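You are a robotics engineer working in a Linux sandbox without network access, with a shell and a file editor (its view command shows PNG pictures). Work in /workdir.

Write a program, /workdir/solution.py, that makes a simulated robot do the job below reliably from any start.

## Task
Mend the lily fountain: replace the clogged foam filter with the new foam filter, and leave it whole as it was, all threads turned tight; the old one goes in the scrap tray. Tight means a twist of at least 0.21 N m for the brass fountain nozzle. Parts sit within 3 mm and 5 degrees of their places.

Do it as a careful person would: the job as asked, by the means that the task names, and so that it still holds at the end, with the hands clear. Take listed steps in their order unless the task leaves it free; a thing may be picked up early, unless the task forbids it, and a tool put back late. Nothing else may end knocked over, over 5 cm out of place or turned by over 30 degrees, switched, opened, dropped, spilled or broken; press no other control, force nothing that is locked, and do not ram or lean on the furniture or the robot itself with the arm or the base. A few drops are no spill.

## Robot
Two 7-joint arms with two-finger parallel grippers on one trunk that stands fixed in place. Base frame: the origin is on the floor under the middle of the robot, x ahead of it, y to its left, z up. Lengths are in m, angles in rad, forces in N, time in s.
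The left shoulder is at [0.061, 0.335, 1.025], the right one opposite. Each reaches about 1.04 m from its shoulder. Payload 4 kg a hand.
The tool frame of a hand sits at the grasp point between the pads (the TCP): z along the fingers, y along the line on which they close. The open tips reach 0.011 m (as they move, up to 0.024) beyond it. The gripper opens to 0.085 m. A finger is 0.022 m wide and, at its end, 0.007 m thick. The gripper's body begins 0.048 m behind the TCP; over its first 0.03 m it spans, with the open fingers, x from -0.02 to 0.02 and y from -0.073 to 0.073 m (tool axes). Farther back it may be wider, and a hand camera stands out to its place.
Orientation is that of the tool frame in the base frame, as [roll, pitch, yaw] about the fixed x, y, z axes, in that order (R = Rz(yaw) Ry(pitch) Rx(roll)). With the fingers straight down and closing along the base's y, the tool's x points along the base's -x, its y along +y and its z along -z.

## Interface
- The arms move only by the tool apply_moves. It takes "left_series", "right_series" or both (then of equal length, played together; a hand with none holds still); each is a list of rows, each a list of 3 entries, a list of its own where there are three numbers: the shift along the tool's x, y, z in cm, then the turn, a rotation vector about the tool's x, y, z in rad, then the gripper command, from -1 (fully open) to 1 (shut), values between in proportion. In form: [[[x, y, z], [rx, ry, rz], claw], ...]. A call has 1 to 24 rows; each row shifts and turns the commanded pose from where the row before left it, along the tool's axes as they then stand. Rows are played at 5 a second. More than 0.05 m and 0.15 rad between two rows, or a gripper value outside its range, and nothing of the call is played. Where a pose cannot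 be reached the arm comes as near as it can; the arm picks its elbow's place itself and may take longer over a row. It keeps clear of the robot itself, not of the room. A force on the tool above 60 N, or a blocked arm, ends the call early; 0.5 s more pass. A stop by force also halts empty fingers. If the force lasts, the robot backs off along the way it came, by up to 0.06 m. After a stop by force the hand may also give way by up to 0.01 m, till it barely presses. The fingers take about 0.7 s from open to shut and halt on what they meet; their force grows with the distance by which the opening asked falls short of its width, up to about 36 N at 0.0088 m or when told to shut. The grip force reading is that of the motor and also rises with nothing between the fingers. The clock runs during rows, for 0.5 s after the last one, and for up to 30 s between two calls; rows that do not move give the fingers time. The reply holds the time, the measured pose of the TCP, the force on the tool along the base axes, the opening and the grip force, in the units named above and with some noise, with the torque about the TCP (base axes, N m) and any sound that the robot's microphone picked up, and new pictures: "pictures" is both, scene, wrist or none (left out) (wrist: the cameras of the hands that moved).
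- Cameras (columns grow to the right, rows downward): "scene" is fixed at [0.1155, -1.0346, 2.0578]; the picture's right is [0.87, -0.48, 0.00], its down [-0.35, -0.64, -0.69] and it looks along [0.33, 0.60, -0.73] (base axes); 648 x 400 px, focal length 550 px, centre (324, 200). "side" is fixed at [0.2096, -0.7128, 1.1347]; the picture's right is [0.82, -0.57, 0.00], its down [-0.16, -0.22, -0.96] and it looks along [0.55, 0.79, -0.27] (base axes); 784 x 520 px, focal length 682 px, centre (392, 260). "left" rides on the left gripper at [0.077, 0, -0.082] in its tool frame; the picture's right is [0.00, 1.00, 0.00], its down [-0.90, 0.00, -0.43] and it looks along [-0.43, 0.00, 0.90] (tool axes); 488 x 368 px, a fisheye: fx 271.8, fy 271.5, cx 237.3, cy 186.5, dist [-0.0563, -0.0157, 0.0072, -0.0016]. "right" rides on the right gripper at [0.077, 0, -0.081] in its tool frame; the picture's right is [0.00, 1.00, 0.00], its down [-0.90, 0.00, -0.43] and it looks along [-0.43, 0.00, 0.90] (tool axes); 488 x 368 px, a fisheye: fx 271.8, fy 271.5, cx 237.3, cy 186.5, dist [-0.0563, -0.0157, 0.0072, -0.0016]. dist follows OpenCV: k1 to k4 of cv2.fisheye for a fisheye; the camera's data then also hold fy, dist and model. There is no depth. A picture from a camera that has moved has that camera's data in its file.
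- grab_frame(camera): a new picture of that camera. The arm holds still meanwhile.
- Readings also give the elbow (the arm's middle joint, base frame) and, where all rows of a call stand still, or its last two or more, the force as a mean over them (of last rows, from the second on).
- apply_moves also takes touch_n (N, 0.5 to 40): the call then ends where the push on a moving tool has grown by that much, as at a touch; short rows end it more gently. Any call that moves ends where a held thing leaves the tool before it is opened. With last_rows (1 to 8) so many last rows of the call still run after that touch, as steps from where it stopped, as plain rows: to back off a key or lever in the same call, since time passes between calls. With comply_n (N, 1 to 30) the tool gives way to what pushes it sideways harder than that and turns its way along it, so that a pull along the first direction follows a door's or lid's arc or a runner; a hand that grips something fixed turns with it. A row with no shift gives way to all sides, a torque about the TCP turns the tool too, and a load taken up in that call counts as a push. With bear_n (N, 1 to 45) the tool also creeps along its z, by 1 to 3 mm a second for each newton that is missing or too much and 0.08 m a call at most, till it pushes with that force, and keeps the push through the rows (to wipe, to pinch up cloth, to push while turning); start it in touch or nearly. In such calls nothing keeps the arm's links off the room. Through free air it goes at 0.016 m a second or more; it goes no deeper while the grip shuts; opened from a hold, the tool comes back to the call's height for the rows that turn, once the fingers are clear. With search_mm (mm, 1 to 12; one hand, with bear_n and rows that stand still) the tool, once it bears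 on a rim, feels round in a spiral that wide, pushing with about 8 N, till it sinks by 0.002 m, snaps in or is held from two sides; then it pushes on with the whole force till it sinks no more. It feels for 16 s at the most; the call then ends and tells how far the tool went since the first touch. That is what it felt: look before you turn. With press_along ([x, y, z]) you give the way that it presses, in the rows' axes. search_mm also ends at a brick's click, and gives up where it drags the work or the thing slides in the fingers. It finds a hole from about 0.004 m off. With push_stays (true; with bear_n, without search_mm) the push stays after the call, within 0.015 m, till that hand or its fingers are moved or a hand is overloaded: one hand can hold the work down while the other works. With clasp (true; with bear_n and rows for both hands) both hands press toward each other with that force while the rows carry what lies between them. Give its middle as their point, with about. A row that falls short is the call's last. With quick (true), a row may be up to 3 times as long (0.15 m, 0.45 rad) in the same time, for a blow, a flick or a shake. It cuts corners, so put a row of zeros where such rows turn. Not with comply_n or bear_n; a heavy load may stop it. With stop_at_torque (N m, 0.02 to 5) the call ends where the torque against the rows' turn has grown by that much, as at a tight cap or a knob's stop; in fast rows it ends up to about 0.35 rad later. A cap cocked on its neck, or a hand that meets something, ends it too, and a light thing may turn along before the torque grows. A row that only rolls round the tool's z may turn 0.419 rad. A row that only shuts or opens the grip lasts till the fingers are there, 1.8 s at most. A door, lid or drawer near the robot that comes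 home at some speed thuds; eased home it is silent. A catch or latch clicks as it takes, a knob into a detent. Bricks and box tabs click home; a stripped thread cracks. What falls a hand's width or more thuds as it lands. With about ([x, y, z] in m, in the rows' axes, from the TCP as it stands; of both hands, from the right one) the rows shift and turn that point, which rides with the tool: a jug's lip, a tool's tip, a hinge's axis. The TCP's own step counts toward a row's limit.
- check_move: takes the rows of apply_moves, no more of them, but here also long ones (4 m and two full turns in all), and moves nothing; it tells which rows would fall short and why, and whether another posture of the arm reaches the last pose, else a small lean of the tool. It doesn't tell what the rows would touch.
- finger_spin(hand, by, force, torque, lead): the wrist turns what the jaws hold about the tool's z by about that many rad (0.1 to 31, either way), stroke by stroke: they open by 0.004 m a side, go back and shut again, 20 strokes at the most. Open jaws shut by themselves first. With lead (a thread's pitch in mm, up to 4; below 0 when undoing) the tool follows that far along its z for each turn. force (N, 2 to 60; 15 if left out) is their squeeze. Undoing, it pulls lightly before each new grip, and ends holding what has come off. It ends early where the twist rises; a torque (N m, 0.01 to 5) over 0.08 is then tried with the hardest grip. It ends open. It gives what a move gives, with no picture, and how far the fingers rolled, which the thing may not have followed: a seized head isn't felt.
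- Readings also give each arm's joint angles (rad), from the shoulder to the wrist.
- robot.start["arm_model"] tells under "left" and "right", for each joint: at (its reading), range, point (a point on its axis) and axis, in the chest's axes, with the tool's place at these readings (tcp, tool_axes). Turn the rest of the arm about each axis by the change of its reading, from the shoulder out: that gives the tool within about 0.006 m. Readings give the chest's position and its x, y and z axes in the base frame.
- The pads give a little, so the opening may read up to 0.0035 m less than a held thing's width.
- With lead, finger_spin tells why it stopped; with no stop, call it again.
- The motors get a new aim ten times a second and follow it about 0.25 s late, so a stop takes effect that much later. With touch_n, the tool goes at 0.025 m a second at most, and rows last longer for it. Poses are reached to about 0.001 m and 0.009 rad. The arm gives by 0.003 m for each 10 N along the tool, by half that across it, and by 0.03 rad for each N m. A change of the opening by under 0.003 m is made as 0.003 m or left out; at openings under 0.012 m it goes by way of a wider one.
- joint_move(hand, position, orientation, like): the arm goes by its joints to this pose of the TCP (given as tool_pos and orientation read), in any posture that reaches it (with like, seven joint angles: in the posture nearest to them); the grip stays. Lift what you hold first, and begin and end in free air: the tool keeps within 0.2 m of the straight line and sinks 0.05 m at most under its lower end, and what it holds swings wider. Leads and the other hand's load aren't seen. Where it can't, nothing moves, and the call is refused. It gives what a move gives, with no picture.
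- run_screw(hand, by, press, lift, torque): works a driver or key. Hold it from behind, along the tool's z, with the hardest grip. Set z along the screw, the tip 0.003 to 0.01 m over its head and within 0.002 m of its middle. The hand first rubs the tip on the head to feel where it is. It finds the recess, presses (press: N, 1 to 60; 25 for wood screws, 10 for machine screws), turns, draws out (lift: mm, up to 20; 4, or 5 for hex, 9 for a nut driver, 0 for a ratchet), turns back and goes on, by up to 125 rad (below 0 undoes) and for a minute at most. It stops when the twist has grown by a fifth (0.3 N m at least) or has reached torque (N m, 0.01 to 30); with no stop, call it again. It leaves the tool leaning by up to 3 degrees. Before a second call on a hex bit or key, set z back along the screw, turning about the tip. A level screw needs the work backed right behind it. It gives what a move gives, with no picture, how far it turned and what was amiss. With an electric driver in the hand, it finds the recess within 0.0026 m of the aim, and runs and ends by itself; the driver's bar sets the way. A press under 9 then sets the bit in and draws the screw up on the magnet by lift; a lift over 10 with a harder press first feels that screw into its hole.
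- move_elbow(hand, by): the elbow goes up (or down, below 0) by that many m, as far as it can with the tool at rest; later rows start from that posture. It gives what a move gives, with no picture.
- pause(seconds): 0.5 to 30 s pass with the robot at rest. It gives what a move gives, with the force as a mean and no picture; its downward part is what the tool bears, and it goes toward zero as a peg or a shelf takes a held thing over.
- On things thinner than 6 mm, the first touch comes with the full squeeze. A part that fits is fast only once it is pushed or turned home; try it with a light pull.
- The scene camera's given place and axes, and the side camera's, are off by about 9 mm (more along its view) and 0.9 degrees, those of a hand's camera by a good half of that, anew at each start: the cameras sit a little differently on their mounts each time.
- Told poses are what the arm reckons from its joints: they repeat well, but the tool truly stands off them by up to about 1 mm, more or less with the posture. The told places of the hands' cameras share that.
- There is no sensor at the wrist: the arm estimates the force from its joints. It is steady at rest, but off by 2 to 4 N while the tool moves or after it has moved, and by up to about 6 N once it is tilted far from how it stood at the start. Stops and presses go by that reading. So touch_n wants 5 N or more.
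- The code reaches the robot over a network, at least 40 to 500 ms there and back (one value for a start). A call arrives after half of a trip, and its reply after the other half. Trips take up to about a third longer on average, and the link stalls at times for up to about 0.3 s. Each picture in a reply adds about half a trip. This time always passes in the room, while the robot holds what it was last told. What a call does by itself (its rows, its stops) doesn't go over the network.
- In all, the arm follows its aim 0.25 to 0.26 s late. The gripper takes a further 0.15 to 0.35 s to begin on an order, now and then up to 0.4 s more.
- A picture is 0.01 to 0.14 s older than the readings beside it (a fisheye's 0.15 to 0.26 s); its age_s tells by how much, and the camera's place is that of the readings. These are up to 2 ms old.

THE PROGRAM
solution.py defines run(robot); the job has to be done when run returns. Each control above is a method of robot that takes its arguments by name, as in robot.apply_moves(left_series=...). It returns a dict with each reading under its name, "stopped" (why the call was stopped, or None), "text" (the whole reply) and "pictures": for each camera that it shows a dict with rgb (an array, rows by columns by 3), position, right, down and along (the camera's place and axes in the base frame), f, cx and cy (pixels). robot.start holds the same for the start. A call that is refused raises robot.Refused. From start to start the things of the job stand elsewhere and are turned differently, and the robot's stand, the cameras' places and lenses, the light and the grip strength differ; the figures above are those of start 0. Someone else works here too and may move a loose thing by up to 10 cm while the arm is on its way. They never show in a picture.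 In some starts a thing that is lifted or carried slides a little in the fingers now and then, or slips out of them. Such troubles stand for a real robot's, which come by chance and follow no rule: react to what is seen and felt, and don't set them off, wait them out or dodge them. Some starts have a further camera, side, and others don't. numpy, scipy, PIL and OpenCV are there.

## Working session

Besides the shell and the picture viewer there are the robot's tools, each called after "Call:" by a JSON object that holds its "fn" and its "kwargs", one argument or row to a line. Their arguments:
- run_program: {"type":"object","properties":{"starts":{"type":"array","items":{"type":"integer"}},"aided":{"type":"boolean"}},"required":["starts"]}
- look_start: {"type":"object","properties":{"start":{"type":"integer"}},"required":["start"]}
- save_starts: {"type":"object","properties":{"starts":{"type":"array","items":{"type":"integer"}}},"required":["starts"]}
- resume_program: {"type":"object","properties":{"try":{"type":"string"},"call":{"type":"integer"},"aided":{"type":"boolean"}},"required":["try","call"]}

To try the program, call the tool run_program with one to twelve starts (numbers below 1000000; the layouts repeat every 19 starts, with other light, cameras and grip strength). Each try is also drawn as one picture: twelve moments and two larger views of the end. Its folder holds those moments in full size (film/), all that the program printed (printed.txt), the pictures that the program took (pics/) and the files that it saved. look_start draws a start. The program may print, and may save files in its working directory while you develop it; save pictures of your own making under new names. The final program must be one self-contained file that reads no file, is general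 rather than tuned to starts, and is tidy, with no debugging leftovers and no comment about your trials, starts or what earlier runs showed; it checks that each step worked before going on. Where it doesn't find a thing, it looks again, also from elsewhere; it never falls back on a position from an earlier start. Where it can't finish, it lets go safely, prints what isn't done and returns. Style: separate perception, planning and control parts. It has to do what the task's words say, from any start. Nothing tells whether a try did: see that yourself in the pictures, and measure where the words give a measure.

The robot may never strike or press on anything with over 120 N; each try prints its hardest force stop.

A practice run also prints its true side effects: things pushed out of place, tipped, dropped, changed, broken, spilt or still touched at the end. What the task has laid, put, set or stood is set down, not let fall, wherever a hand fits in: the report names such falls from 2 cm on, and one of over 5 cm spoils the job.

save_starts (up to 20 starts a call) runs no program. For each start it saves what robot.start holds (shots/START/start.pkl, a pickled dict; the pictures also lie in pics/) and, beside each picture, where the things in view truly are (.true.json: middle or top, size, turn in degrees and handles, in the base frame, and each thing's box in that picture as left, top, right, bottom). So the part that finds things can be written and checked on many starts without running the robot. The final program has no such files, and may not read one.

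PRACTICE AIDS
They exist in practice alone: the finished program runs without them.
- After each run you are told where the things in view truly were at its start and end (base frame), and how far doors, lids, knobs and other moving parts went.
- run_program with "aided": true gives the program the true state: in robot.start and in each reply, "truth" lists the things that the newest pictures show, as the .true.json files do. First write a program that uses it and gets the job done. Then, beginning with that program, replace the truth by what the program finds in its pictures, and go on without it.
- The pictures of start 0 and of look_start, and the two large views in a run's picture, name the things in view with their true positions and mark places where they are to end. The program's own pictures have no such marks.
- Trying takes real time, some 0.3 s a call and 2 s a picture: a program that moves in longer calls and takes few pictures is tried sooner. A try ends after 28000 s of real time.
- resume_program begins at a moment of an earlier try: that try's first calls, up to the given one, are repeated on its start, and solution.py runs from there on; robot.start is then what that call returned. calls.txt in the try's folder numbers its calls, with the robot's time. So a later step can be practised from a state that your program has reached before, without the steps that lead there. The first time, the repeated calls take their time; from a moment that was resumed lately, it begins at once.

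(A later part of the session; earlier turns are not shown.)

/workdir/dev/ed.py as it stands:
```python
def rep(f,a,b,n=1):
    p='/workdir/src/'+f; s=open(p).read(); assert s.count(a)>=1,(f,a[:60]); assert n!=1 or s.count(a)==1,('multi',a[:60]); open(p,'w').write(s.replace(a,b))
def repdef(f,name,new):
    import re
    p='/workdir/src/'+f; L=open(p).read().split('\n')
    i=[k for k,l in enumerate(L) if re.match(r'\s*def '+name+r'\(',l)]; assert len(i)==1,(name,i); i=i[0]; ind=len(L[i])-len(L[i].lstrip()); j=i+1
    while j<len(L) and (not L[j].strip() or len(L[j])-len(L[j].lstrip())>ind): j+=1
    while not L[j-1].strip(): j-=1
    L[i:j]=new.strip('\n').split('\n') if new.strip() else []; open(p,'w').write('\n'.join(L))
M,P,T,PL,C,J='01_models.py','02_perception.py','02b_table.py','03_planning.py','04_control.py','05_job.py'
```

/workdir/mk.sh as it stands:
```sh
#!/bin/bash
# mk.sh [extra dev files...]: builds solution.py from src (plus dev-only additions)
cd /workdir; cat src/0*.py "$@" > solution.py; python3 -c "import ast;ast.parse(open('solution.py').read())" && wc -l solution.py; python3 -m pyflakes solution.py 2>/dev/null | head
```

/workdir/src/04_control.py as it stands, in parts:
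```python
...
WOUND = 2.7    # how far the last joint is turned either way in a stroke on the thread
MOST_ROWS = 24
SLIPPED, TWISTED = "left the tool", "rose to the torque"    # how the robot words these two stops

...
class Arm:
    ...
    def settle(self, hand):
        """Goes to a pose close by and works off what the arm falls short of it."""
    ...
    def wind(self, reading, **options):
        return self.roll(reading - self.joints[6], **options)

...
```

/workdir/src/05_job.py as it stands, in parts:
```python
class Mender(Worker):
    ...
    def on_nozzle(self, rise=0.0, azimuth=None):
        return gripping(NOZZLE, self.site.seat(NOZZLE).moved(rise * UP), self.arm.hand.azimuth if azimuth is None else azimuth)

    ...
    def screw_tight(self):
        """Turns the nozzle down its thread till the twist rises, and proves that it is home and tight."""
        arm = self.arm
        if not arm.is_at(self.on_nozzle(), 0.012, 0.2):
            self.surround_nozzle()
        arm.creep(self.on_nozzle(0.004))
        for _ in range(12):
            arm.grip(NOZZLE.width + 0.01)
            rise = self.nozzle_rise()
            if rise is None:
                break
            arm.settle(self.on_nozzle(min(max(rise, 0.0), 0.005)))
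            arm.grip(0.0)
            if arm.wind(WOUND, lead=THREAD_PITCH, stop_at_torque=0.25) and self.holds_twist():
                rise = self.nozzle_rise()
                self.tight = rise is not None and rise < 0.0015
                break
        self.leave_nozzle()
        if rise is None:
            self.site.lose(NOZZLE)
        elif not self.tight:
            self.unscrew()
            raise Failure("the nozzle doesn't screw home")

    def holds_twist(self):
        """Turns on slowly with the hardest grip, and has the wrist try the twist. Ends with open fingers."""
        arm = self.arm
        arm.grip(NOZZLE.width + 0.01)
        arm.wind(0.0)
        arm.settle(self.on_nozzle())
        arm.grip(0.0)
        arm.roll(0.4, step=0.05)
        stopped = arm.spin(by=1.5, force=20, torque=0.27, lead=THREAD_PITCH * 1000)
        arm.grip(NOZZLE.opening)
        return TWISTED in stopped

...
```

```bash
cd /workdir; cat src/02_perception.py
```

```text
# --------------------------------------------------------------------------------- perception

def ramp(x, zero, one):
    return np.clip((x - zero) / (one - zero), 0, 1)


def burnt(level):
    """How surely a channel of a pixel is overexposed."""
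    return ramp(level, 238, 248)


# How well a pixel fits each colour, from log(red / green), log(blue / green), its brightness
# and its raw channels: overexposure washes out blue and pink.
COLOURS = {
    "blue": lambda a, b, v, raw: ramp(a, -0.2, -0.35) * np.maximum(ramp(b, 0.2, 0.33), burnt(raw[2])),
    "teal": lambda a, b, v, raw: ramp(a, -0.1, -0.22) * ramp(abs(b - 0.02), 0.2, 0.13),
    "green": lambda a, b, v, raw: ramp(a, -0.17, -0.3) * ramp(b, -0.12, -0.22),
    "pink": lambda a, b, v, raw: np.maximum(ramp(a, 0.15, 0.3) * ramp(b, -0.08, 0.0),
                                            burnt(raw[0]) * ramp(raw[0] - raw[1], 5, 12) * ramp(b, 0.03, 0.07)),
    "brass": lambda a, b, v, raw: ramp(b, -0.35, -0.6) * ramp(a, 0.0, 0.1) * ramp(v, 0.08, 0.14),
    "brown": lambda a, b, v, raw: ramp(abs(a - 0.1), 0.16, 0.09) * ramp(abs(b + 0.52), 0.26, 0.17),
    "grey": lambda a, b, v, raw: (ramp(np.hypot(a + 0.02, b - 0.02) - 0.012 / v, 0.16, 0.08)
                                  * np.interp(v, (0.2, 0.58, 0.78), (1, 0.6, 0))),
}


def table_white(rgb):
    """The colour of the pale surface that fills most of a picture from above. If it is overexposed, its shadows tell its hue."""
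    pixels = rgb[40:230, 60:430].reshape(-1, 3).astype(float)
    pale = np.ptp(pixels, axis=1) < 0.4 * pixels.max(1)
    white = np.median(pixels[pale & (pixels.mean(1) >= np.percentile(pixels.mean(1), 40))], axis=0)
    shaded = pixels[pale & (abs(pixels.max(1) - 235) < 15)]
    if white.max() < 250 or len(shaded) < 100:
        return white
    hue = np.median(shaded / shaded.mean(1, keepdims=True), axis=0)
    return hue * (white / hue).max()


def sample(image, uv):
    return cv2.remap(image, uv[..., 0].astype("f4"), uv[..., 1].astype("f4"), cv2.INTER_LINEAR,
                     borderMode=cv2.BORDER_REPLICATE)


class View:
    """A picture of the hand's fisheye camera. The mount is the error of its told place and axes."""

    def __init__(self, picture, tool, opening, white, mount):
        self.lens, self.tool, self.opening = picture, tool, opening
        left, _, right = np.linalg.svd(np.array([picture["right"], picture["down"], picture["along"]]).T)
        self.told = Pose(np.array(picture["position"]), left @ right)
        rgb = cv2.GaussianBlur(picture["rgb"].astype("f4"), (0, 0), 0.7)
        self.image = (rgb + 2) / (white + 2).astype("f4")
        red, green, blue = cv2.split(np.log(self.image))
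        self.chroma = (red - green, blue - green, self.image.max(2), cv2.split(rgb))
        self.maps = {}
        self.relief = None    # where given, the heights of things that may stand in the line of sight
        self.remount(mount)

    def camera(self, mount):
        return self.told @ Pose(mount[:3], rot(mount[3:6]))

    def remount(self, mount):
        self.pose = self.camera(mount)
        rows, columns = np.indices(self.image.shape[:2])
        self.hidden = np.hypot(columns - self.lens["cx"], rows - self.lens["cy"]) > 0.96 * self.lens["f"]
        for box in finger_boxes(self.opening):
            self.hide(self.tool.apply(np.array(list(itertools.product(*box.T)))))

    def hide(self, points):
        """Leaves out what lies behind the convex hull of these points."""
        mask = np.zeros(self.hidden.shape, "u1")
        cv2.fillConvexPoly(mask, cv2.convexHull(np.round(self.project(points)).astype("i4")), 1)
        self.hidden |= cv2.dilate(mask, np.ones((9, 9), "u1")) > 0

    def colour(self, name):
        if name not in self.maps:
            self.maps[name] = COLOURS[name](*self.chroma).astype("f4")
        return self.maps[name]

    def distorted(self, angle):
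        return angle * np.polyval([*self.lens["dist"][::-1], 1], np.minimum(angle, 1.3) ** 2)

    def pixels(self, points):
        """Projects points given in the camera's frame."""
        radius = np.hypot(points[..., 0], points[..., 1]) + 1e-12
        scale = self.distorted(np.arctan2(radius, points[..., 2])) / radius
        return np.stack([self.lens["cx"] + self.lens["f"] * scale * points[..., 0],
                         self.lens["cy"] + self.lens["fy"] * scale * points[..., 1]], -1)

    def project(self, points):
        return self.pixels(self.pose.inverse().apply(points))

    def sees(self, uv):
        height, width = self.hidden.shape
        u, v = np.round(uv).astype(int).reshape(-1, 2).T
        seen = (u >= 3) & (u < width - 3) & (v >= 3) & (v < height - 3)
        seen[seen] = ~self.hidden[v[seen], u[seen]]
        return seen.reshape(uv.shape[:-1])

    def blocked(self, points):
        """Which of these points are behind the relief."""
        lines = points[:, None] + np.linspace(0.05, 0.9, 18)[:, None] * (self.pose.p - points)[:, None]
        return (lines[..., 2] < self.relief[cell_of(lines)]).any(1)

    def ray(self, u, v):
        x, y = (u - self.lens["cx"]) / self.lens["f"], (v - self.lens["cy"]) / self.lens["fy"]
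        angles = np.linspace(0, 1.3, 261)
        angle = np.interp(math.hypot(x, y), self.distorted(angles), angles)
        return self.pose.R @ (math.sin(angle) * heading(math.atan2(y, x)) + math.cos(angle) * UP)

    def patches(self, colour, most=4):
        """The rays through the largest patches of a colour."""
        mask = ((self.colour(colour) > 0.5) & ~self.hidden).astype("u1")
        _, _, stats, middles = cv2.connectedComponentsWithStats(cv2.morphologyEx(mask, cv2.MORPH_OPEN, np.ones((3, 3))))
        order = 1 + np.argsort(-stats[1:, cv2.CC_STAT_AREA])
        return [self.ray(*middles[i]) for i in order[:most] if stats[i, cv2.CC_STAT_AREA] >= 20]


def outline(view, shape, placed):
    """Points along the visible outline of a shape placed in the camera's frame.

    Returns them in the shape's frame, as pixels, and their outward normals in the picture.
    """
    loops = []
    for piece in shape.pieces:
        uv = view.pixels(placed.apply(piece))
        hull = cv2.convexHull(uv.astype("f4"), returnPoints=False)[:, 0]
        hull = np.r_[hull, hull[0]]
        arc = np.r_[0, np.cumsum(np.linalg.norm(np.diff(uv[hull], axis=0), axis=1))]
        along = np.linspace(0, arc[-1], int(np.clip(arc[-1] / 3, 16, 220)), endpoint=False)
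        k = np.searchsorted(arc, along, side="right") - 1
        share = ((along - arc[k]) / np.maximum(arc[k + 1] - arc[k], 1e-9))[:, None]
        points = piece[hull[k]] * (1 - share) + piece[hull[k + 1]] * share
        edge = view.pixels(placed.apply(points))
        tangent = np.roll(edge, -1, 0) - np.roll(edge, 1, 0)
        normals = np.c_[tangent[:, 1], -tangent[:, 0]] / (np.linalg.norm(tangent, axis=1)[:, None] + 1e-12)
        on_surface = abs(wrap(hull[k + 1] - hull[k], Shape.STEPS)) <= 2    # no chord from lobe to lobe
        loops.append((points, edge, normals, on_surface))
    kept = []
    for points, edge, normals, keep in loops:
        keep = keep & view.sees(edge)
        if view.relief is not None:
            keep &= ~view.blocked((view.pose @ placed).apply(points))
        for _, other, other_normals, _ in loops:
            if other is not edge:
                keep &= (edge @ other_normals.T - (other * other_normals).sum(1)).max(1) > 1.0
        kept.append((points[keep], edge[keep], normals[keep]))
    return [np.vstack(column) for column in zip(*kept)]


def find_edges(view, colour, uv, normals, span):
    """How many pixels out along each normal the colour ends, and whether it does so within the span."""
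    if not len(uv):
        return np.zeros(0), np.zeros(0, bool)
    step = 0.5
    offsets = np.arange(-span - 4, span + 4 + step, step)
    lines = uv[:, None] + offsets[None, :, None] * normals[:, None]
    profile = ndimage.gaussian_filter1d(sample(view.image, lines), 1.2, axis=1)
    slope = np.linalg.norm(np.gradient(profile, axis=1), axis=2)
    fits = ndimage.uniform_filter1d(sample(view.colour(colour), lines), 5, axis=1)
    contrast = np.roll(fits, 5, 1) - np.roll(fits, -5, 1)
    peak = (slope >= np.roll(slope, 1, 1)) & (slope > np.roll(slope, -1, 1))
    usable = peak & (abs(offsets) <= span) & (contrast > 0.3) & view.sees(lines)
    score = usable * np.sqrt(slope) * contrast * np.exp(-0.5 * (offsets / span) ** 2)
    rows, best = np.arange(len(uv)), np.clip(score.argmax(1), 1, len(offsets) - 2)
    before, at, after = slope[rows, best - 1], slope[rows, best], slope[rows, best + 1]
    between = np.clip(0.5 * (before - after) / np.minimum(before - 2 * at + after, -1e-9), -1, 1)
    return offsets[best] + step * between, score[rows, best] > 0


def refine(layout, sigma, spans):
    """Fits parameters so that the outlines meet the edges in the pictures, from coarse to fine.

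    layout(x) lists (view, shape, its pose in the camera's frame); sigma is how far each parameter
    is expected to stray from 0. Returns the parameters and the share of the outlines that fits.
    """
    sigma = np.array(sigma, float)
    x = np.zeros(len(sigma))
    for span in spans:
        matches, total = [], 0
        for view, shape, placed in layout(x):
            points, uv, normals = outline(view, shape, placed)
            offsets, found = find_edges(view, shape.colour, uv, normals, span)
            matches.append((points[found], (uv + offsets[:, None] * normals)[found], normals[found]))
            total += len(points)

        def misses(x):
            return np.concatenate([((view.pixels(placed.apply(points)) - edges) * normals).sum(1)
                                   for (view, _, placed), (points, edges, normals) in zip(layout(x), matches)])

        for _ in range(3):
            miss = misses(x)
            slopes = np.array([(misses(x + step) - miss) / 1e-3 for step in np.diag(sigma * 1e-3)])
            weighted = slopes / (1 + (miss / max(0.6, span / 5)) ** 2)
            x = x - sigma * np.linalg.solve(weighted @ slopes.T + np.eye(len(x)), weighted @ miss + x / sigma)
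    return x, (abs(misses(x)) < 1.5).sum() / max(total, 20)


def fit(views, shape, guess, shift, lean=0.0, axes=np.eye(3), spans=(14, 8, 4, 3), spin=0.1):
    """The pose of a shape near a guess, and the share of its outline that fits.

    shift and lean are the expected errors along the three axes and about them, spin that about its own axis.
    """
    sigma = np.r_[np.broadcast_to(shift, 3), np.broadcast_to(lean, 3), spin * shape.lobed]
    free = np.flatnonzero(sigma)

    def pose(x):
        full = np.zeros(7)
        full[free] = x
        spun = Pose(guess.p, guess.R @ rot(full[6] * UP))
        return spun.turned(axes @ full[3:6], guess.on_axis(shape.height / 2)).moved(axes @ full[:3])

    def layout(x):
        placed = pose(x)
        return [(view, shape, view.pose.inverse() @ placed) for view in views]

    x, support = refine(layout, sigma[free], spans)
    return pose(x), support


def fit_lobes(views, shape, guess, *limits, trust=0.0):
    """As fit, for a dish that may be turned anyhow about its axis. Another turn than the guessed one has to fit better by trust."""
    fits = [fit(views, shape, Pose(guess.p, guess.R @ rot(k * math.pi / 16 * UP)), *limits) for k in range(4 if shape.lobed else 1)]
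    best = max(fits, key=lambda result: result[1])
    return best if best[1] > fits[0][1] + trust else fits[0]


def fit_slots(view, pose):
    """The standing cover's pose, turned by the least that makes its x point to one of the dark slots in its drum."""
    pitch = 2 * math.pi / FOLDS[COVER]
    angles = bearing(view.pose.p - pose.p) + np.linspace(-2 * pitch, 2 * pitch, 80)
    ring = pose.p + COVER.shape.radius * np.array([heading(angle) for angle in angles])
    shade = np.log(sample(view.image, view.project(ring + np.linspace(0.009, 0.023, 8)[:, None, None] * UP)).mean((0, 2)))
    wave = np.average((shade.mean() - shade) * np.exp(1j * FOLDS[COVER] * angles), weights=np.hanning(len(angles)))
    return Pose(pose.p, pose.R @ rot(wrap(np.angle(wave) / FOLDS[COVER] - bearing(pose.R[:, 0]), pitch) * UP))


def fit_held(view, part, shape, held):
    """The pose in the tool frame of a part between the pads, which can slide and turn only along them.

    One view hardly tells a shift from sliding down, so a part that has moved is taken to have sunk if that fits.
    """
    closing, start = view.tool.R[:, 1], view.tool @ held
    axes = np.c_[np.cross(closing, UP), closing, UP]

    def near(guess, shift, sink, lean):
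        return fit([view], shape, guess, (shift, 0.0005, sink), (0, lean, 0), axes, (20, 10, 5, 3), spin=0.0)

    pose, support = near(start, 0.003, 0.003, 0.05)
    if not part.soft and norm(pose.p - start.p) > 0.003:
        other, other_support = near(start, 0.001, 0.012, 0.05)
        if other_support > support - 0.05 and other.p[2] < start.p[2]:
            pose, support = other, other_support
    if support < 0.5:
        sunk = (start.moved(-sink * UP) for sink in (0.0, 0.008))
        guesses = [pose.turned(turn * closing, pose.on_axis(part.hold)) for pose in sunk for turn in (-0.35, 0.0, 0.35)]
        other, other_support = max((near(guess, 0.006, 0.006, 0.2) for guess in guesses), key=lambda result: result[1])
        if other_support > support + 0.15:
            pose, support = other, other_support
    return view.tool.inverse() @ pose, support


def crossings(views, colour):
    """Points where the rays to patches of a colour in two views meet."""
    points = []
    for first, second in itertools.combinations(views, 2):
        for a, b in itertools.product(first.patches(colour), second.patches(colour)):
            s, t = np.linalg.lstsq(np.c_[a, -b], second.pose.p - first.pose.p, rcond=None)[0]
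            p, q = first.pose.p + s * a, second.pose.p + t * b
            if a @ b < 0.995 and min(s, t) > 0.05 and norm(p - q) < 0.025:
                points.append((p + q) / 2)
    return points


def find_fountain(views):
    """Roughly where the middle of the whole fountain's foot is, or None."""
    def layout(foot):
        return [(view, shape, view.pose.inverse() @ Pose(foot + seat * UP)) for view in views
                for shape, seat in ((BASIN, 0.0), (LARGE.shape, LARGE.seat), (SMALL.shape, SMALL.seat))]

    best, best_support = None, 0.2
    for point in crossings(views, SMALL.shape.colour)[:12]:
        guess = point - (SMALL.seat + 0.02) * UP
        shift, support = refine(lambda x: layout(guess + x), [0.02] * 3, (12, 8, 4))
        if support > best_support:
            best, best_support = guess + shift, support
    return best


def calibrate(views, mount, foot, poses):
    """Fits the camera's mount and the fountain's place together, from views of the whole fountain.

    Returns the mount, the foot, the poses of the given parts and the share of the outlines that fits.
    """
    def placed(x):
        return {part: Pose(foot + x[6:9] + part.seat * UP, pose.R @ rot(turn * part.shape.lobed * UP))
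                for (part, pose), turn in zip(poses.items(), x[9:])}

    def layout(x):
        things = [(BASIN, Pose(foot + x[6:9]))] + [(part.shape, pose) for part, pose in placed(x).items()]
        cameras = [view.camera(mount + x[:6]).inverse() for view in views]
        return [(view, shape, camera @ pose) for view, camera in zip(views, cameras) for shape, pose in things]

    x, support = refine(layout, [0.005] * 3 + [0.01] * 3 + [0.01] * 3 + [0.1] * len(poses), (16, 10, 6, 4, 3))
    return mount + x[:6], foot + x[6:9], placed(x), support
```

```bash
cd /workdir; python3 - <<'EOF'
import glob,re,numpy as np
Z=[]
for f in sorted(glob.glob('runs/03*_start*/log.txt')):
    L=[l for l in open(f) if '=calibrate' in l]
    if len(L)>=3:
        m=re.findall(r'\[([^\]]*)\]',L[2])
        if len(m)>=3: Z.append((f.split('/')[1],np.array(m[2].split(),float)))
print(len(Z)); A=np.array([z for _,z in Z]); print(A.mean(0),A.std(0),A.min(0),A.max(0))
print([(n,z[2]) for n,z in Z if abs(z[2])>1])
EOF
grep -n "screw_tight\|holds_twist\|nozzle_rise" runs/039_start6/log.txt | cut -c1-220 | tail -42
```

```text
20
[-0.03  -0.135 -0.89 ] [0.59338015 0.71573389 0.4570558 ] [-1.2 -1.5 -2. ] [ 1.3  1.2 -0.2]
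[('034_start358', np.float64(-1.3)), ('037_start384', np.float64(-1.5)), ('039_start11', np.float64(-1.4)), ('039_start15', np.float64(-1.3)), ('039_start6', np.float64(-2.0)), ('039_start9', np.float64(-1.1))]
487:#396 644s screw_tight>grip 1 [0.7202, 0.1035, 0.9267] F [1.1, 0.3, 0.3] w 0.0367 0.0 q [ 0.3  1.2 -0.6  0.3  0.6  1.7  2.6] 
489:   snap 84 nozzle_rise
491:   snap 85 nozzle_rise
492:     fit in nozzle_rise: sup 0.63 d [-0.1  0.2  3.6]
493:  =nozzle_rise 3.6 [0.719, 0.105, 0.92] 31.0
495:#404 655s screw_tight>grip 1 [0.7202, 0.1045, 0.9258] F [0.3, 0.1, 0.5] w 0.0276 36.9 q [ 0.4  1.2  0.6  0.3 -0.6  1.7 -2.7] 
497:#406 664s screw_tight>grip 1 [0.72, 0.1045, 0.9247] F [0.8, 0.0, -0.5] w 0.0371 0.1 q [ 0.3  1.2 -0.3  0.3  0.3  1.7  2.6] 
499:   snap 86 nozzle_rise
501:   snap 87 nozzle_rise
502:     fit in nozzle_rise: sup 0.64 d [ 0.  -0.   2.6]
503:  =nozzle_rise 2.6 [0.719, 0.105, 0.919] 84.0
504:#413 674s screw_tight>grip 1 [0.7205, 0.1044, 0.9246] F [0.0, -0.2, -1.1] w 0.028 36.8 q [ 0.4  1.2  0.6  0.3 -0.5  1.7 -2.7] 
506:#415 682s screw_tight>grip 1 [0.7207, 0.1048, 0.9235] F [1.4, -0.9, -0.7] w 0.0371 0.2 q [ 0.3  1.2 -0.3  0.3  0.3  1.7  2.6] 
508:   snap 88 nozzle_rise
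510:   snap 89 nozzle_rise
511:     fit in nozzle_rise: sup 0.50 d [0.1 0.2 1.8]
512:  =nozzle_rise 1.8 [0.719, 0.105, 0.918] 138.0
518:#427 697s screw_tight>grip 1 [0.7208, 0.1044, 0.9247] F [-0.1, 2.0, 1.2] w 0.0276 36.3 q [ 0.4  1.2  0.7  0.3 -0.6  1.7 -2.7] 
520:#429 705s screw_tight>grip 1 [0.7208, 0.1047, 0.9221] F [-0.8, 0.5, -0.5] w 0.0371 0.0 q [ 0.3  1.2 -0.4  0.3  0.4  1.7  2.5] 
522:   snap 90 nozzle_rise
524:   snap 91 nozzle_rise
525:     fit in nozzle_rise: sup 0.61 d [-0.2  0.   0.5]
526:  =nozzle_rise 0.5 [0.719, 0.105, 0.916] -169.0
527:#436 715s screw_tight>grip 1 [0.7203, 0.1045, 0.9226] F [0.2, 0.2, -0.8] w 0.028 36.6 q [ 0.4  1.2  0.7  0.3 -0.7  1.7 -2.7] 
529:#438 721s holds_twist>grip 1 [0.7198, 0.1047, 0.9222] F [2.3, 0.8, -1.2] w 0.0371 0.1 q [ 0.3  1.1  0.   0.3 -0.   1.7 -0.3] 
533:#442 725s holds_twist>grip 1 [0.7198, 0.1046, 0.9205] F [-1.1, -0.5, 0.6] w 0.0276 36.6 q [ 0.3  1.2 -0.2  0.3  0.1  1.7 -0. ] 
534:#443 728s holds_twist>roll 8 [0.7201, 0.1046, 0.921] F [-1.3, 0.2, -0.8] w 0.0276 36.5 q [ 0.3  1.2 -0.2  0.3  0.2  1.7  0.4] 
535:#444 741s holds_twist>spin 1.5 20 0.27 1.25 [0.7202, 0.1046, 0.9208] F [1.4, 0.4, -1.0] w 0.0413 0.1 q [ 0.3  1.2 -0.2  0.3  0.2  1.7  0.7] the twist at the wrist rose to the torque asked for
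536:#445 742s holds_twist>grip 1 [0.7202, 0.1046, 0.9209] F [1.4, 0.3, -1.1] w 0.0493 0.1 q [ 0.3  1.2 -0.2  0.3  0.2  1.7  0.7] 
537:  =holds_twist True
539:   snap 92 nozzle_rise
541:   snap 93 nozzle_rise
542:     fit in nozzle_rise: sup 0.74 d [-0.   0.   0.1]
543:  =nozzle_rise 0.1 [0.719, 0.105, 0.916] 14.0
```

```bash
cd /workdir; cat > /tmp/e2.py <<'EOF'
exec(open('/workdir/dev/ed.py').read())
rep(C,"""MOST_ROWS = 24
""","""OFF_DISH = 0.0015    # the fingers take the nozzle this much higher to tighten it, so that their tips drag no dish round
MOST_ROWS = 24
""")
rep(J,"arm.settle(self.on_nozzle(min(max(rise, 0.0), 0.005)))","arm.settle(self.on_nozzle(np.clip(rise, 0.0, 0.005) + OFF_DISH))")
rep(J,"""        arm.wind(0.0)
        arm.settle(self.on_nozzle())
""","""        arm.wind(0.0)
        arm.settle(self.on_nozzle(OFF_DISH))
""")
EOF
python3 /tmp/e2.py; cat > dev/drops.json <<'EOF'
{"0":{"part":"nozzle","row":2},"1":{"part":"nozzle","row":4},"3":{"part":"nozzle","row":6},"15":{"part":"nozzle","row":1},"7":{"part":"nozzle","row":5},"9":{"part":"nozzle","row":3},"14":{"part":"pump","row":3},"5":{"part":"small","row":3}}
EOF
./mk.sh dev/wrap.py
```

```text
2042 solution.py
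```

Call:
{"fn": "run_program", "kwargs": {
  "starts": [0,1,3,15,7,9,14,5,6,11,384,358],
  "aided": true
}}

```text
start 0: the program ran to its end; ended at 283 s after 159 calls; force stops 0; side effects: none; picture: runs/040_start0/film.png
truly, at the start (base frame, m): fountain basin middle [0.623, -0.029, 0.826], turned -83.0 degrees; new foam filter middle [0.694, 0.31, 0.752], turned -90.0 degrees; pump cover middle [0.623, -0.029, 0.785], turned -83.0 degrees; large lily dish middle [0.623, -0.029, 0.836], turned -83.0 degrees; small lily dish middle [0.623, -0.029, 0.879], turned -83.0 degrees; brass fountain nozzle middle [0.623, -0.029, 0.916], turned -83.0 degrees; scrap top [0.722, -0.259, 0.744], turned -58.0 degrees
truly, at the end (base frame, m): fountain basin middle [0.623, -0.029, 0.826], turned -83.0 degrees; new foam filter middle [0.694, 0.31, 0.752], turned -90.0 degrees; pump cover middle [0.623, -0.029, 0.785], turned -83.0 degrees; large lily dish middle [0.623, -0.029, 0.836], turned -83.0 degrees; small lily dish middle [0.623, -0.028, 0.879], turned -83.0 degrees; brass fountain nozzle middle [0.538, 0.139, 0.757], turned -124.0 degrees; scrap top [0.722, -0.259, 0.744], turned -58.0 degrees
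The nozzle has slipped out of the fingers.
RECOVERED
Not done: the clogged filter isn't in the scrap tray; the new filter isn't on the fountain; the nozzle isn't on the fountain; the nozzle isn't screwed tight.

start 1: the program ran to its end; ended at 1822 s after 1046 calls; force stops 0; side effects: none; picture: runs/040_start1/film.png
truly, at the start (base frame, m): fountain basin middle [0.634, 0.161, 0.826], turned -126.0 degrees; new foam filter middle [0.676, 0.371, 0.752], turned 122.0 degrees; pump cover middle [0.634, 0.161, 0.785], turned -126.0 degrees; large lily dish middle [0.634, 0.161, 0.836], turned -126.0 degrees; small lily dish middle [0.634, 0.161, 0.879], turned -126.0 degrees; brass fountain nozzle middle [0.634, 0.161, 0.916], turned -126.0 degrees; scrap top [0.611, -0.083, 0.744], turned -106.0 degrees; scrap tray middle [0.611, -0.083, 0.751], turned -106.0 degrees
truly, at the end (base frame, m): fountain basin middle [0.634, 0.161, 0.826], turned -126.0 degrees; new foam filter middle [0.676, 0.371, 0.752], turned 122.0 degrees; pump cover middle [0.761, 0.279, 0.769], turned -114.0 degrees; large lily dish middle [0.78, 0.46, 0.762], turned -100.0 degrees; small lily dish middle [0.739, 0.019, 0.76], turned -133.0 degrees; brass fountain nozzle middle [0.156, 0.094, 0.059], turned -52.0 degrees; clogged foam filter middle [0.61, -0.078, 0.756], turned -145.0 degrees; scrap top [0.611, -0.083, 0.744], turned -106.0 degrees; scrap tray middle [0.611, -0.083, 0.751], turned -106.0 degrees
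The nozzle has slipped out of the fingers.
Trying again: the nozzle can't be found.
Trying again: the nozzle can't be found.
Trying again: the nozzle can't be found.
Trying again: the nozzle can't be found.
Trying again: the nozzle can't be found.
The work had to stop: the nozzle can't be found.
Not done: the new filter isn't on the fountain; the pump cover isn't on the fountain; the large dish isn't on the fountain; the small dish isn't on the fountain; the nozzle isn't on the fountain; the nozzle isn't screwed tight.

start 3: the program ran to its end; ended at 688 s after 389 calls; force stops 0; side effects: none; picture: runs/040_start3/film.png
truly, at the start (base frame, m): fountain basin middle [0.712, 0.135, 0.826], turned -60.0 degrees; new foam filter middle [0.707, 0.409, 0.752], turned -63.0 degrees; pump cover middle [0.712, 0.135, 0.785], turned -60.0 degrees; large lily dish middle [0.712, 0.135, 0.836], turned -60.0 degrees; small lily dish middle [0.712, 0.135, 0.879], turned -60.0 degrees; brass fountain nozzle middle [0.712, 0.135, 0.916], turned -60.0 degrees; scrap top [0.794, -0.12, 0.744], turned -127.0 degrees
truly, at the end (base frame, m): fountain basin middle [0.712, 0.135, 0.826], turned -60.0 degrees; new foam filter middle [0.707, 0.409, 0.752], turned -63.0 degrees; pump cover middle [0.82, 0.26, 0.769], turned -92.0 degrees; large lily dish middle [0.84, 0.441, 0.762], turned -35.0 degrees; small lily dish middle [0.598, 0.0, 0.76], turned -75.0 degrees; brass fountain nozzle middle [0.701, 0.174, 0.77], turned 102.0 degrees; clogged foam filter middle [0.712, 0.134, 0.768], turned -61.0 degrees; scrap top [0.794, -0.12, 0.744], turned -127.0 degrees
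The nozzle has slipped out of the fingers.
Trying again: something is in the way of the hand.
Trying again: something is in the way of the hand.
Trying again: something is in the way of the hand.
Trying again: something is in the way of the hand.
Trying again: something is in the way of the hand.
The work had to stop: something is in the way of the hand.
Not done: the clogged filter isn't in the scrap tray; the new filter isn't on the fountain; the pump cover isn't on the fountain; the large dish isn't on the fountain; the small dish isn't on the fountain; the nozzle isn't on the fountain; the nozzle isn't screwed tight.

start 15: the program ran to its end; ended at 337 s after 187 calls; force stops 0; side effects: none; picture: runs/040_start15/film.png
truly, at the start (base frame, m): fountain basin middle [0.571, 0.135, 0.826], turned -116.0 degrees; new foam filter middle [0.659, 0.346, 0.752], turned -113.0 degrees; pump cover middle [0.571, 0.135, 0.785], turned -116.0 degrees; large lily dish middle [0.571, 0.135, 0.836], turned -116.0 degrees; small lily dish middle [0.571, 0.135, 0.879], turned -116.0 degrees; brass fountain nozzle middle [0.571, 0.135, 0.916], turned -116.0 degrees; scrap top [0.491, -0.091, 0.744], turned -93.0 degrees; scrap tray middle [0.491, -0.091, 0.751], turned -93.0 degrees
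truly, at the end (base frame, m): fountain basin middle [0.571, 0.135, 0.826], turned -116.0 degrees; new foam filter middle [0.659, 0.346, 0.752], turned -113.0 degrees; pump cover middle [0.571, 0.136, 0.785], turned -116.0 degrees; large lily dish middle [0.571, 0.136, 0.836], turned -115.0 degrees; small lily dish middle [0.571, 0.136, 0.879], turned -115.0 degrees; brass fountain nozzle middle [0.68, 0.0, 0.757], turned 24.0 degrees; scrap top [0.491, -0.091, 0.744], turned -93.0 degrees; scrap tray middle [0.491, -0.091, 0.751], turned -93.0 degrees
The nozzle has slipped out of the fingers.
RECOVERED
Not done: the clogged filter isn't in the scrap tray; the new filter isn't on the fountain; the nozzle isn't on the fountain; the nozzle isn't screwed tight.

start 7: the program ran to its end; ended at 184 s after 102 calls; force stops 0; side effects: none; picture: runs/040_start7/film.png
truly, at the start (base frame, m): fountain basin middle [0.581, 0.164, 0.826], turned -98.0 degrees; new foam filter middle [0.631, 0.357, 0.752], turned -43.0 degrees; pump cover middle [0.581, 0.164, 0.785], turned -98.0 degrees; large lily dish middle [0.581, 0.164, 0.836], turned -98.0 degrees; small lily dish middle [0.581, 0.164, 0.879], turned -98.0 degrees; brass fountain nozzle middle [0.581, 0.164, 0.916], turned -98.0 degrees; scrap top [0.562, -0.159, 0.744], turned -88.0 degrees; scrap tray middle [0.562, -0.159, 0.751], turned -88.0 degrees
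truly, at the end (base frame, m): fountain basin middle [0.581, 0.163, 0.826], turned -98.0 degrees; new foam filter middle [0.631, 0.357, 0.752], turned -43.0 degrees; pump cover middle [0.581, 0.163, 0.785], turned -98.0 degrees; large lily dish middle [0.581, 0.164, 0.836], turned -98.0 degrees; small lily dish middle [0.581, 0.164, 0.879], turned -97.0 degrees; brass fountain nozzle middle [0.666, 0.012, 0.757], turned 30.0 degrees; scrap top [0.562, -0.159, 0.744], turned -88.0 degrees
The nozzle has slipped out of the fingers.
RECOVERED
Not done: the clogged filter isn't in the scrap tray; the new filter isn't on the fountain; the nozzle isn't on the fountain; the nozzle isn't screwed tight.

start 9: the program ran to its end; ended at 363 s after 215 calls; force stops 0; side effects: none; picture: runs/040_start9/film.png
truly, at the start (base frame, m): fountain basin middle [0.692, 0.1, 0.826], turned -71.0 degrees; new foam filter middle [0.583, 0.311, 0.752], turned 49.0 degrees; pump cover middle [0.692, 0.1, 0.785], turned -71.0 degrees; large lily dish middle [0.692, 0.1, 0.836], turned -71.0 degrees; small lily dish middle [0.692, 0.1, 0.879], turned -71.0 degrees; brass fountain nozzle middle [0.692, 0.1, 0.916], turned -71.0 degrees; scrap top [0.723, -0.137, 0.744], turned -87.0 degrees
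truly, at the end (base frame, m): fountain basin middle [0.692, 0.1, 0.826], turned -71.0 degrees; new foam filter middle [0.596, 0.262, 0.752], turned 52.0 degrees; pump cover middle [0.692, 0.1, 0.785], turned -71.0 degrees; large lily dish middle [0.692, 0.1, 0.836], turned -71.0 degrees; small lily dish middle [0.692, 0.1, 0.879], turned -71.0 degrees; brass fountain nozzle middle [0.657, 0.32, 0.757], turned 64.0 degrees; scrap top [0.723, -0.137, 0.744], turned -87.0 degrees
The nozzle has slipped out of the fingers.
Trying again: the fingers don't get round the nozzle.
RECOVERED
Not done: the clogged filter isn't in the scrap tray; the new filter isn't on the fountain; the nozzle isn't on the fountain; the nozzle isn't screwed tight.

start 14: the program ran to its end; ended at 535 s after 291 calls; force stops 0; side effects: none; picture: runs/040_start14/film.png
truly, at the start (base frame, m): fountain basin middle [0.58, 0.045, 0.826], turned -109.0 degrees; new foam filter middle [0.654, 0.25, 0.752], turned -17.0 degrees; pump cover middle [0.58, 0.045, 0.785], turned -109.0 degrees; large lily dish middle [0.58, 0.045, 0.836], turned -109.0 degrees; small lily dish middle [0.58, 0.045, 0.879], turned -109.0 degrees; brass fountain nozzle middle [0.58, 0.045, 0.916], turned -109.0 degrees; scrap top [0.581, -0.184, 0.744], turned -88.0 degrees; scrap tray middle [0.581, -0.184, 0.751], turned -88.0 degrees
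truly, at the end (base frame, m): fountain basin middle [0.58, 0.044, 0.826], turned -109.0 degrees; new foam filter middle [0.654, 0.25, 0.752], turned -17.0 degrees; pump cover middle [0.52, 0.521, 0.769], turned 173.0 degrees; large lily dish middle [0.579, 0.4, 0.762], turned -73.0 degrees; small lily dish middle [0.699, -0.1, 0.76], turned -100.0 degrees; brass fountain nozzle middle [0.5, 0.279, 0.757], turned 100.0 degrees; clogged foam filter middle [0.58, 0.046, 0.768], turned -110.0 degrees; scrap top [0.581, -0.184, 0.744], turned -88.0 degrees
The pump cover has slipped out of the fingers.
RECOVERED
Not done: the clogged filter isn't in the scrap tray; the new filter isn't on the fountain; the pump cover isn't on the fountain; the large dish isn't on the fountain; the small dish isn't on the fountain; the nozzle isn't on the fountain; the nozzle isn't screwed tight.

start 5: the program ran to its end; ended at 271 s after 149 calls; force stops 0; side effects: none; picture: runs/040_start5/film.png
truly, at the start (base frame, m): fountain basin middle [0.562, 0.024, 0.826], turned -127.0 degrees; new foam filter middle [0.563, 0.263, 0.752], turned -62.0 degrees; pump cover middle [0.562, 0.024, 0.785], turned -127.0 degrees; large lily dish middle [0.562, 0.024, 0.836], turned -127.0 degrees; small lily dish middle [0.562, 0.024, 0.879], turned -127.0 degrees; brass fountain nozzle middle [0.562, 0.024, 0.916], turned -127.0 degrees; scrap top [0.661, -0.262, 0.744], turned -81.0 degrees
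truly, at the end (base frame, m): fountain basin middle [0.562, 0.025, 0.826], turned -127.0 degrees; new foam filter middle [0.563, 0.263, 0.752], turned -62.0 degrees; pump cover middle [0.562, 0.025, 0.785], turned -127.0 degrees; large lily dish middle [0.561, 0.025, 0.836], turned -126.0 degrees; small lily dish middle [0.7, -0.101, 0.76], turned -120.0 degrees; brass fountain nozzle middle [0.64, 0.159, 0.757], turned 72.0 degrees; scrap top [0.661, -0.262, 0.744], turned -81.0 degrees
The small dish has slipped out of the fingers.
RECOVERED
Not done: the clogged filter isn't in the scrap tray; the new filter isn't on the fountain; the small dish isn't on the fountain; the nozzle isn't on the fountain; the nozzle isn't screwed tight.

start 6: the program ran to its end; ended at 603 s after 349 calls; force stops 0; side effects: none; picture: runs/040_start6/film.png
truly, at the start (base frame, m): fountain basin middle [0.719, 0.105, 0.826], turned -90.0 degrees; new foam filter middle [0.691, 0.277, 0.752], turned -129.0 degrees; pump cover middle [0.719, 0.105, 0.785], turned -90.0 degrees; large lily dish middle [0.719, 0.105, 0.836], turned -90.0 degrees; small lily dish middle [0.719, 0.105, 0.879], turned -90.0 degrees; brass fountain nozzle middle [0.719, 0.105, 0.916], turned -90.0 degrees; scrap top [0.611, -0.104, 0.744], turned -74.0 degrees; scrap tray middle [0.611, -0.104, 0.751], turned -74.0 degrees
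truly, at the end (base frame, m): fountain basin middle [0.719, 0.105, 0.826], turned -90.0 degrees; new foam filter middle [0.718, 0.104, 0.768], turned -129.0 degrees; pump cover middle [0.72, 0.104, 0.785], turned -90.0 degrees; large lily dish middle [0.719, 0.104, 0.836], turned -90.0 degrees; small lily dish middle [0.719, 0.104, 0.879], turned -90.0 degrees; brass fountain nozzle middle [0.719, 0.105, 0.916], turned 22.0 degrees; clogged foam filter middle [0.611, -0.105, 0.756], turned -110.0 degrees; scrap top [0.611, -0.104, 0.744], turned -74.0 degrees; scrap tray middle [0.611, -0.104, 0.751], turned -74.0 degrees
The fountain is mended and the clogged filter is in the scrap tray.

start 11: the program ran to its end; ended at 670 s after 372 calls; force stops 0; side effects: none; picture: runs/040_start11/film.png
truly, at the start (base frame, m): fountain basin middle [0.582, 0.135, 0.826], turned -37.0 degrees; new foam filter middle [0.618, 0.365, 0.752], turned 109.0 degrees; pump cover middle [0.582, 0.135, 0.785], turned -37.0 degrees; large lily dish middle [0.582, 0.135, 0.836], turned -37.0 degrees; small lily dish middle [0.582, 0.135, 0.879], turned -37.0 degrees; brass fountain nozzle middle [0.582, 0.135, 0.916], turned -37.0 degrees; scrap top [0.652, -0.115, 0.744], turned -104.0 degrees; scrap tray middle [0.652, -0.115, 0.751], turned -104.0 degrees
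truly, at the end (base frame, m): fountain basin middle [0.582, 0.135, 0.826], turned -37.0 degrees; new foam filter middle [0.581, 0.136, 0.768], turned 82.0 degrees; pump cover middle [0.582, 0.135, 0.785], turned -36.0 degrees; large lily dish middle [0.582, 0.135, 0.836], turned -38.0 degrees; small lily dish middle [0.582, 0.135, 0.879], turned -37.0 degrees; brass fountain nozzle middle [0.582, 0.135, 0.916], turned 61.0 degrees; clogged foam filter middle [0.649, -0.115, 0.756], turned -54.0 degrees; scrap top [0.652, -0.115, 0.744], turned -104.0 degrees
The fountain is mended and the clogged filter is in the scrap tray.

start 384: the program ran to its end; ended at 703 s after 432 calls; force stops 0; side effects: none; picture: runs/040_start384/film.png
truly, at the start (base frame, m): fountain basin middle [0.579, 0.007, 0.826], turned -86.0 degrees; new foam filter middle [0.464, 0.182, 0.752], turned -88.0 degrees; pump cover middle [0.579, 0.007, 0.785], turned -86.0 degrees; large lily dish middle [0.579, 0.007, 0.836], turned -86.0 degrees; small lily dish middle [0.579, 0.007, 0.879], turned -86.0 degrees; brass fountain nozzle middle [0.579, 0.007, 0.916], turned -86.0 degrees; scrap top [0.576, -0.212, 0.744], turned -92.0 degrees; scrap tray middle [0.576, -0.212, 0.751], turned -92.0 degrees
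truly, at the end (base frame, m): fountain basin middle [0.579, 0.007, 0.826], turned -86.0 degrees; new foam filter middle [0.578, 0.006, 0.768], turned -142.0 degrees; pump cover middle [0.579, 0.007, 0.785], turned -85.0 degrees; large lily dish middle [0.579, 0.007, 0.836], turned -84.0 degrees; small lily dish middle [0.579, 0.007, 0.879], turned -85.0 degrees; brass fountain nozzle middle [0.579, 0.007, 0.916], turned 90.0 degrees; clogged foam filter middle [0.58, -0.212, 0.756], turned -99.0 degrees; scrap top [0.576, -0.212, 0.744], turned -92.0 degrees
The fountain is mended and the clogged filter is in the scrap tray.

start 358: the program ran to its end; ended at 805 s after 411 calls; force stops 0; side effects: none; picture: runs/040_start358/film.png
truly, at the start (base frame, m): fountain basin middle [0.499, 0.042, 0.826], turned -81.0 degrees; new foam filter middle [0.445, 0.299, 0.752], turned 89.0 degrees; pump cover middle [0.499, 0.042, 0.785], turned -81.0 degrees; large lily dish middle [0.499, 0.042, 0.836], turned -81.0 degrees; small lily dish middle [0.499, 0.042, 0.879], turned -81.0 degrees; brass fountain nozzle middle [0.499, 0.042, 0.916], turned -81.0 degrees; scrap top [0.532, -0.21, 0.744], turned -119.0 degrees; scrap tray middle [0.532, -0.21, 0.751], turned -119.0 degrees
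truly, at the end (base frame, m): fountain basin middle [0.499, 0.042, 0.826], turned -81.0 degrees; new foam filter middle [0.499, 0.043, 0.768], turned 36.0 degrees; pump cover middle [0.499, 0.043, 0.785], turned -81.0 degrees; large lily dish middle [0.5, 0.042, 0.836], turned -81.0 degrees; small lily dish middle [0.499, 0.042, 0.879], turned -81.0 degrees; brass fountain nozzle middle [0.499, 0.042, 0.916], turned 9.0 degrees; clogged foam filter middle [0.531, -0.21, 0.756], turned -98.0 degrees; scrap top [0.532, -0.21, 0.744], turned -119.0 degrees; lily fountain leaflet middle [0.75, 0.031, 0.873], turned -89.0 degrees
The fountain is mended and the clogged filter is in the scrap tray.
```

```bash
cd /workdir; grep -n "DROP\|STEP\|=inspect\|=record\|  !\|heard\|check_load " runs/040_start3/log.txt | cut -c1-210 | sed -n 1,70p
```

```text
17:  =record new filter [706.2 408.1 739.4] err [-0.5 -0.6 -0.6] lean 2/0
37:  =check_load nozzle held [ 0.8 -0.1 23.7] tilt 0.02 err [-0.5  0.2  0.1] lean 1/0
66:  =step STEP call 67 hold nozzle stack ['clogg', 'pump ', 'large', 'small'] loose {'new f': [706.0, 408.0, 739.0]}
67:DROP {'part': 'nozzle', 'row': 6, 'n': 0, 'done': 1} 12
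68:#68 126s set_down>_t 12 [0.6121, 0.1994, 0.8606] F [0.6, -0.4, -0.7] w 0.0541 0.0 q [ 0.5  0.8  0.5  1.3 -0.4  1.1 -2.3]  heard: thud
69:  !step Lost()
85:  =inspect nozzle False guess err [ 3.4 -1.3 -3.6] lean 80/92 final 
88:  =inspect nozzle False guess err [194.4 -42.3 -19.8] lean 47/92 final 
96:  =inspect nozzle False guess err [519.2 -54.9 -20.6] lean 107/92 final 
102:  =inspect nozzle False guess err [ 144.2 -178.1  -18.6] lean 5/92 final 
122:  =inspect nozzle False guess err [ 132.2 -107.7  -18.8] lean 24/92 final 
134:  =check_load small dish held [22.3  0.  33.4] tilt 0.75 err [ 1.2 -0.2 -0.6] lean 0/0
138:  =check_load small dish held [22.  -0.  33.6] tilt 0.74 err [ 0.9  0.4 -0.2] lean 1/0
139:  =step STEP call 142 hold small dish stack ['clogg', 'pump ', 'large'] loose {'new f': [706.0, 408.0, 739.0], 'nozzl': None}
143:  =check_load small dish held [21.5 -0.3 34.2] tilt 0.73 err [ 2.1 -0.1 -0.8] lean 0/1
148:  =record small dish [600.1  -0.3 739.3] err [ 2.  -0.3 -0.8] lean 0/0
150:  =record small dish [598.    0.1 739.8] err [-0.1  0.1 -0.2] lean 0/0
151:  =step STEP call 151 hold None stack ['clogg', 'pump ', 'large'] loose {'new f': [706.0, 408.0, 739.0], 'nozzl': None, 'small': [598.0, 0.0, 739.0]}
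166:  =inspect nozzle False guess err [ 3.6 -0.2 -6.3] lean 70/92 final 
174:  =inspect nozzle False guess err [  3.1 -45.9 108.4] lean 40/92 final 
182:  =inspect nozzle False guess err [517.7 -55.5 -20.5] lean 107/92 final 
190:  =inspect nozzle False guess err [  4.5 -47.4 109.3] lean 41/92 final 
209:  =inspect nozzle False guess err [ 14.9 -37.4 105.5] lean 2/92 final 
220:  =inspect nozzle False guess err [ 1.   0.  -1.4] lean 94/92 final 
231:  =check_load large dish held [25.7  0.1 35.5] tilt 0.75 err [ 0.2  0.1 -0.7] lean 0/0
235:  =check_load large dish held [25.8  0.2 35.2] tilt 0.75 err [-0.3  0.4 -0.2] lean 0/0
236:  =step STEP call 244 hold large dish stack ['clogg', 'pump '] loose {'new f': [706.0, 408.0, 739.0], 'nozzl': None, 'small': [598.0, 0.0, 739.0]}
240:  =check_load large dish held [25.7  0.4 35.5] tilt 0.75 err [-0.6 -0.  -0.1] lean 0/0
245:  =record large dish [840.5 441.5 739.5] err [ 0.5  0.4 -0.2] lean 0/0
247:  =record large dish [840.5 440.8 739.5] err [ 0.5 -0.2 -0.2] lean 0/0
248:  =step STEP call 253 hold None stack ['clogg', 'pump '] loose {'new f': [706.0, 408.0, 739.0], 'nozzl': None, 'small': [598.0, 0.0, 739.0], 'large': [841.0, 441.0, 739.0]}
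263:  =inspect nozzle True guess err [ 7.  -3.2  6.3] lean 27/92 final err [-2.  -0.8  4.1] lean 136/92
264:  =record nozzle [708.7 183.  792.4] err [-2.  -0.8  4.1] lean 136/92
265:  =step STEP call 271 hold None stack ['clogg', 'pump '] loose {'new f': [706.0, 408.0, 739.0], 'nozzl': [709.0, 183.0, 792.0], 'small': [598.0, 0.0, 739.0], 'large': [841.0, 441.0, 739.0]}
277:  =check_load pump cover held [38.4 -0.1 49.4] tilt 0.74 err [ 0.3  0.2 -0.5] lean 0/0
282:  =check_load pump cover held [38.8  0.2 48.8] tilt 0.75 err [ 0.1  0.7 -0.2] lean 0/0
283:  =step STEP call 285 hold pump cover stack ['clogg'] loose {'new f': [706.0, 408.0, 739.0], 'nozzl': None, 'small': [598.0, 0.0, 739.0], 'large': [841.0, 441.0, 739.0]}
287:  =check_load pump cover held [38.6 -0.  48.9] tilt 0.75 err [-0.1 -0.3 -0.1] lean 1/0
292:  =record pump cover [819.9 259.8 739.5] err [-0.2 -0.3 -0.7] lean 0/0
294:  =record pump cover [820.1 260.  739.9] err [ 0.4  0.1 -0.3] lean 1/0
295:  =step STEP call 294 hold None stack ['clogg'] loose {'new f': [706.0, 408.0, 739.0], 'nozzl': None, 'small': [598.0, 0.0, 739.0], 'large': [841.0, 441.0, 739.0], 'pump ': [820.0, 260.0, 739.0]}
310:  =inspect nozzle True guess err [ 3.6  0.6 10.8] lean 19/99 final err [-0.2  0.   0.7] lean 98/99
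311:  =record nozzle [714.9 177.9 772.1] err [-0.2  0.   0.7] lean 98/99
312:  =step STEP call 312 hold None stack ['clogg'] loose {'new f': [706.0, 408.0, 739.0], 'nozzl': [715.0, 178.0, 772.0], 'small': [598.0, 0.0, 739.0], 'large': [841.0, 441.0, 739.0], 'pump ': [820.0, 260.0, 7
320:  !step Failure('something is in the way of the hand')
331:  =step STEP call 327 hold None stack ['clogg'] loose {'new f': [706.0, 408.0, 739.0], 'nozzl': [715.0, 178.0, 772.0], 'small': [598.0, 0.0, 739.0], 'large': [841.0, 441.0, 739.0], 'pump ': [820.0, 260.0, 7
338:  !step Failure('something is in the way of the hand')
349:  =step STEP call 341 hold None stack ['clogg'] loose {'new f': [706.0, 408.0, 739.0], 'nozzl': [715.0, 178.0, 772.0], 'small': [598.0, 0.0, 739.0], 'large': [841.0, 441.0, 739.0], 'pump ': [820.0, 260.0, 7
356:  !step Failure('something is in the way of the hand')
367:  =step STEP call 355 hold None stack ['clogg'] loose {'new f': [706.0, 408.0, 739.0], 'nozzl': [715.0, 178.0, 772.0], 'small': [598.0, 0.0, 739.0], 'large': [841.0, 441.0, 739.0], 'pump ': [820.0, 260.0, 7
374:  !step Failure('something is in the way of the hand')
385:  =step STEP call 369 hold None stack ['clogg'] loose {'new f': [706.0, 408.0, 739.0], 'nozzl': [715.0, 178.0, 772.0], 'small': [598.0, 0.0, 739.0], 'large': [841.0, 441.0, 739.0], 'pump ': [820.0, 260.0, 7
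392:  !step Failure('something is in the way of the hand')
403:  =step STEP call 383 hold None stack ['clogg'] loose {'new f': [706.0, 408.0, 739.0], 'nozzl': [715.0, 178.0, 772.0], 'small': [598.0, 0.0, 739.0], 'large': [841.0, 441.0, 739.0], 'pump ': [820.0, 260.0, 7
410:  !step Failure('something is in the way of the hand')
```

```bash
cd /workdir; grep -n "DROP\|=inspect\|=record\|  !\|heard\|check_load " runs/040_start1/log.txt | cut -c1-230 | sed -n 1,25p
```

```text
17:  =record new filter [675.4 371.8 740.1] err [-0.1  1.1  0.1] lean 3/0
38:  =check_load nozzle held [ 0.9  0.  23. ] tilt 0.00 err [-1.2  0.2  1. ] lean 0/0
70:DROP {'part': 'nozzle', 'row': 4, 'n': 0, 'done': 1} 10
71:#71 123s set_down>_t 10 [0.571, 0.0802, 0.8915] F [0.0, 0.8, 2.2] w 0.0539 0.1 q [ 0.9  0.9  1.1  1.3 -0.8  1.4 -1.6]  heard: thud, thud
72:  !step Lost()
92:  =inspect nozzle False guess err [484.1  76.7 843. ] lean 86/99 final 
100:  =inspect nozzle False guess err [610.9  84.5 697.3] lean 49/99 final 
119:  =inspect nozzle False guess err [598.6 -50.6 699. ] lean 10/99 final 
127:  =inspect nozzle False guess err [491.4  66.  694.1] lean 7/99 final 
148:  =inspect nozzle False guess err [492.2 342.4 704.7] lean 9/99 final 
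160:  =inspect nozzle False guess err [470.6  73.6 851.9] lean 131/99 final 
172:  =check_load small dish held [23.2 -0.3 32.6] tilt 0.75 err [-0.2  0.3 -0.2] lean 0/0
176:  =check_load small dish held [22.6 -0.2 33.6] tilt 0.74 err [ 0.4  0.5 -0.7] lean 1/0
181:  =check_load small dish held [22.2 -0.3 33.5] tilt 0.73 err [0.4 0.1 0.1] lean 1/0
186:  =record small dish [740.7  19.1 739.8] err [ 1.6  0.2 -0.3] lean 0/0
188:  =record small dish [738.7  19.3 739.9] err [-0.3  0.3 -0.2] lean 0/0
207:  =inspect nozzle False guess err [466.9  67.  819.7] lean 50/99 final 
230:  =inspect nozzle False guess err [469.4  66.1 826.9] lean 42/99 final 
250:  =inspect nozzle False guess err [707.5 352.  710.1] lean 2/99 final 
261:  =inspect nozzle False guess err [472.8  71.2 814.5] lean 150/99 final 
272:  =check_load large dish held [25.2  0.2 35.5] tilt 0.75 err [ 0.2  0.5 -0.5] lean 0/0
276:  =check_load large dish held [25.6  0.  35.7] tilt 0.75 err [ 0.4  0.7 -0.4] lean 0/0
281:  =check_load large dish held [25.5 -0.3 35.1] tilt 0.75 err [-0.2  0.2 -0.1] lean 0/0
286:  =record large dish [780.5 460.8 739.8] err [0.5 0.7 0.1] lean 0/0
288:  =record large dish [780.2 461.  739.8] err [0.3 1.  0.1] lean 0/0
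```

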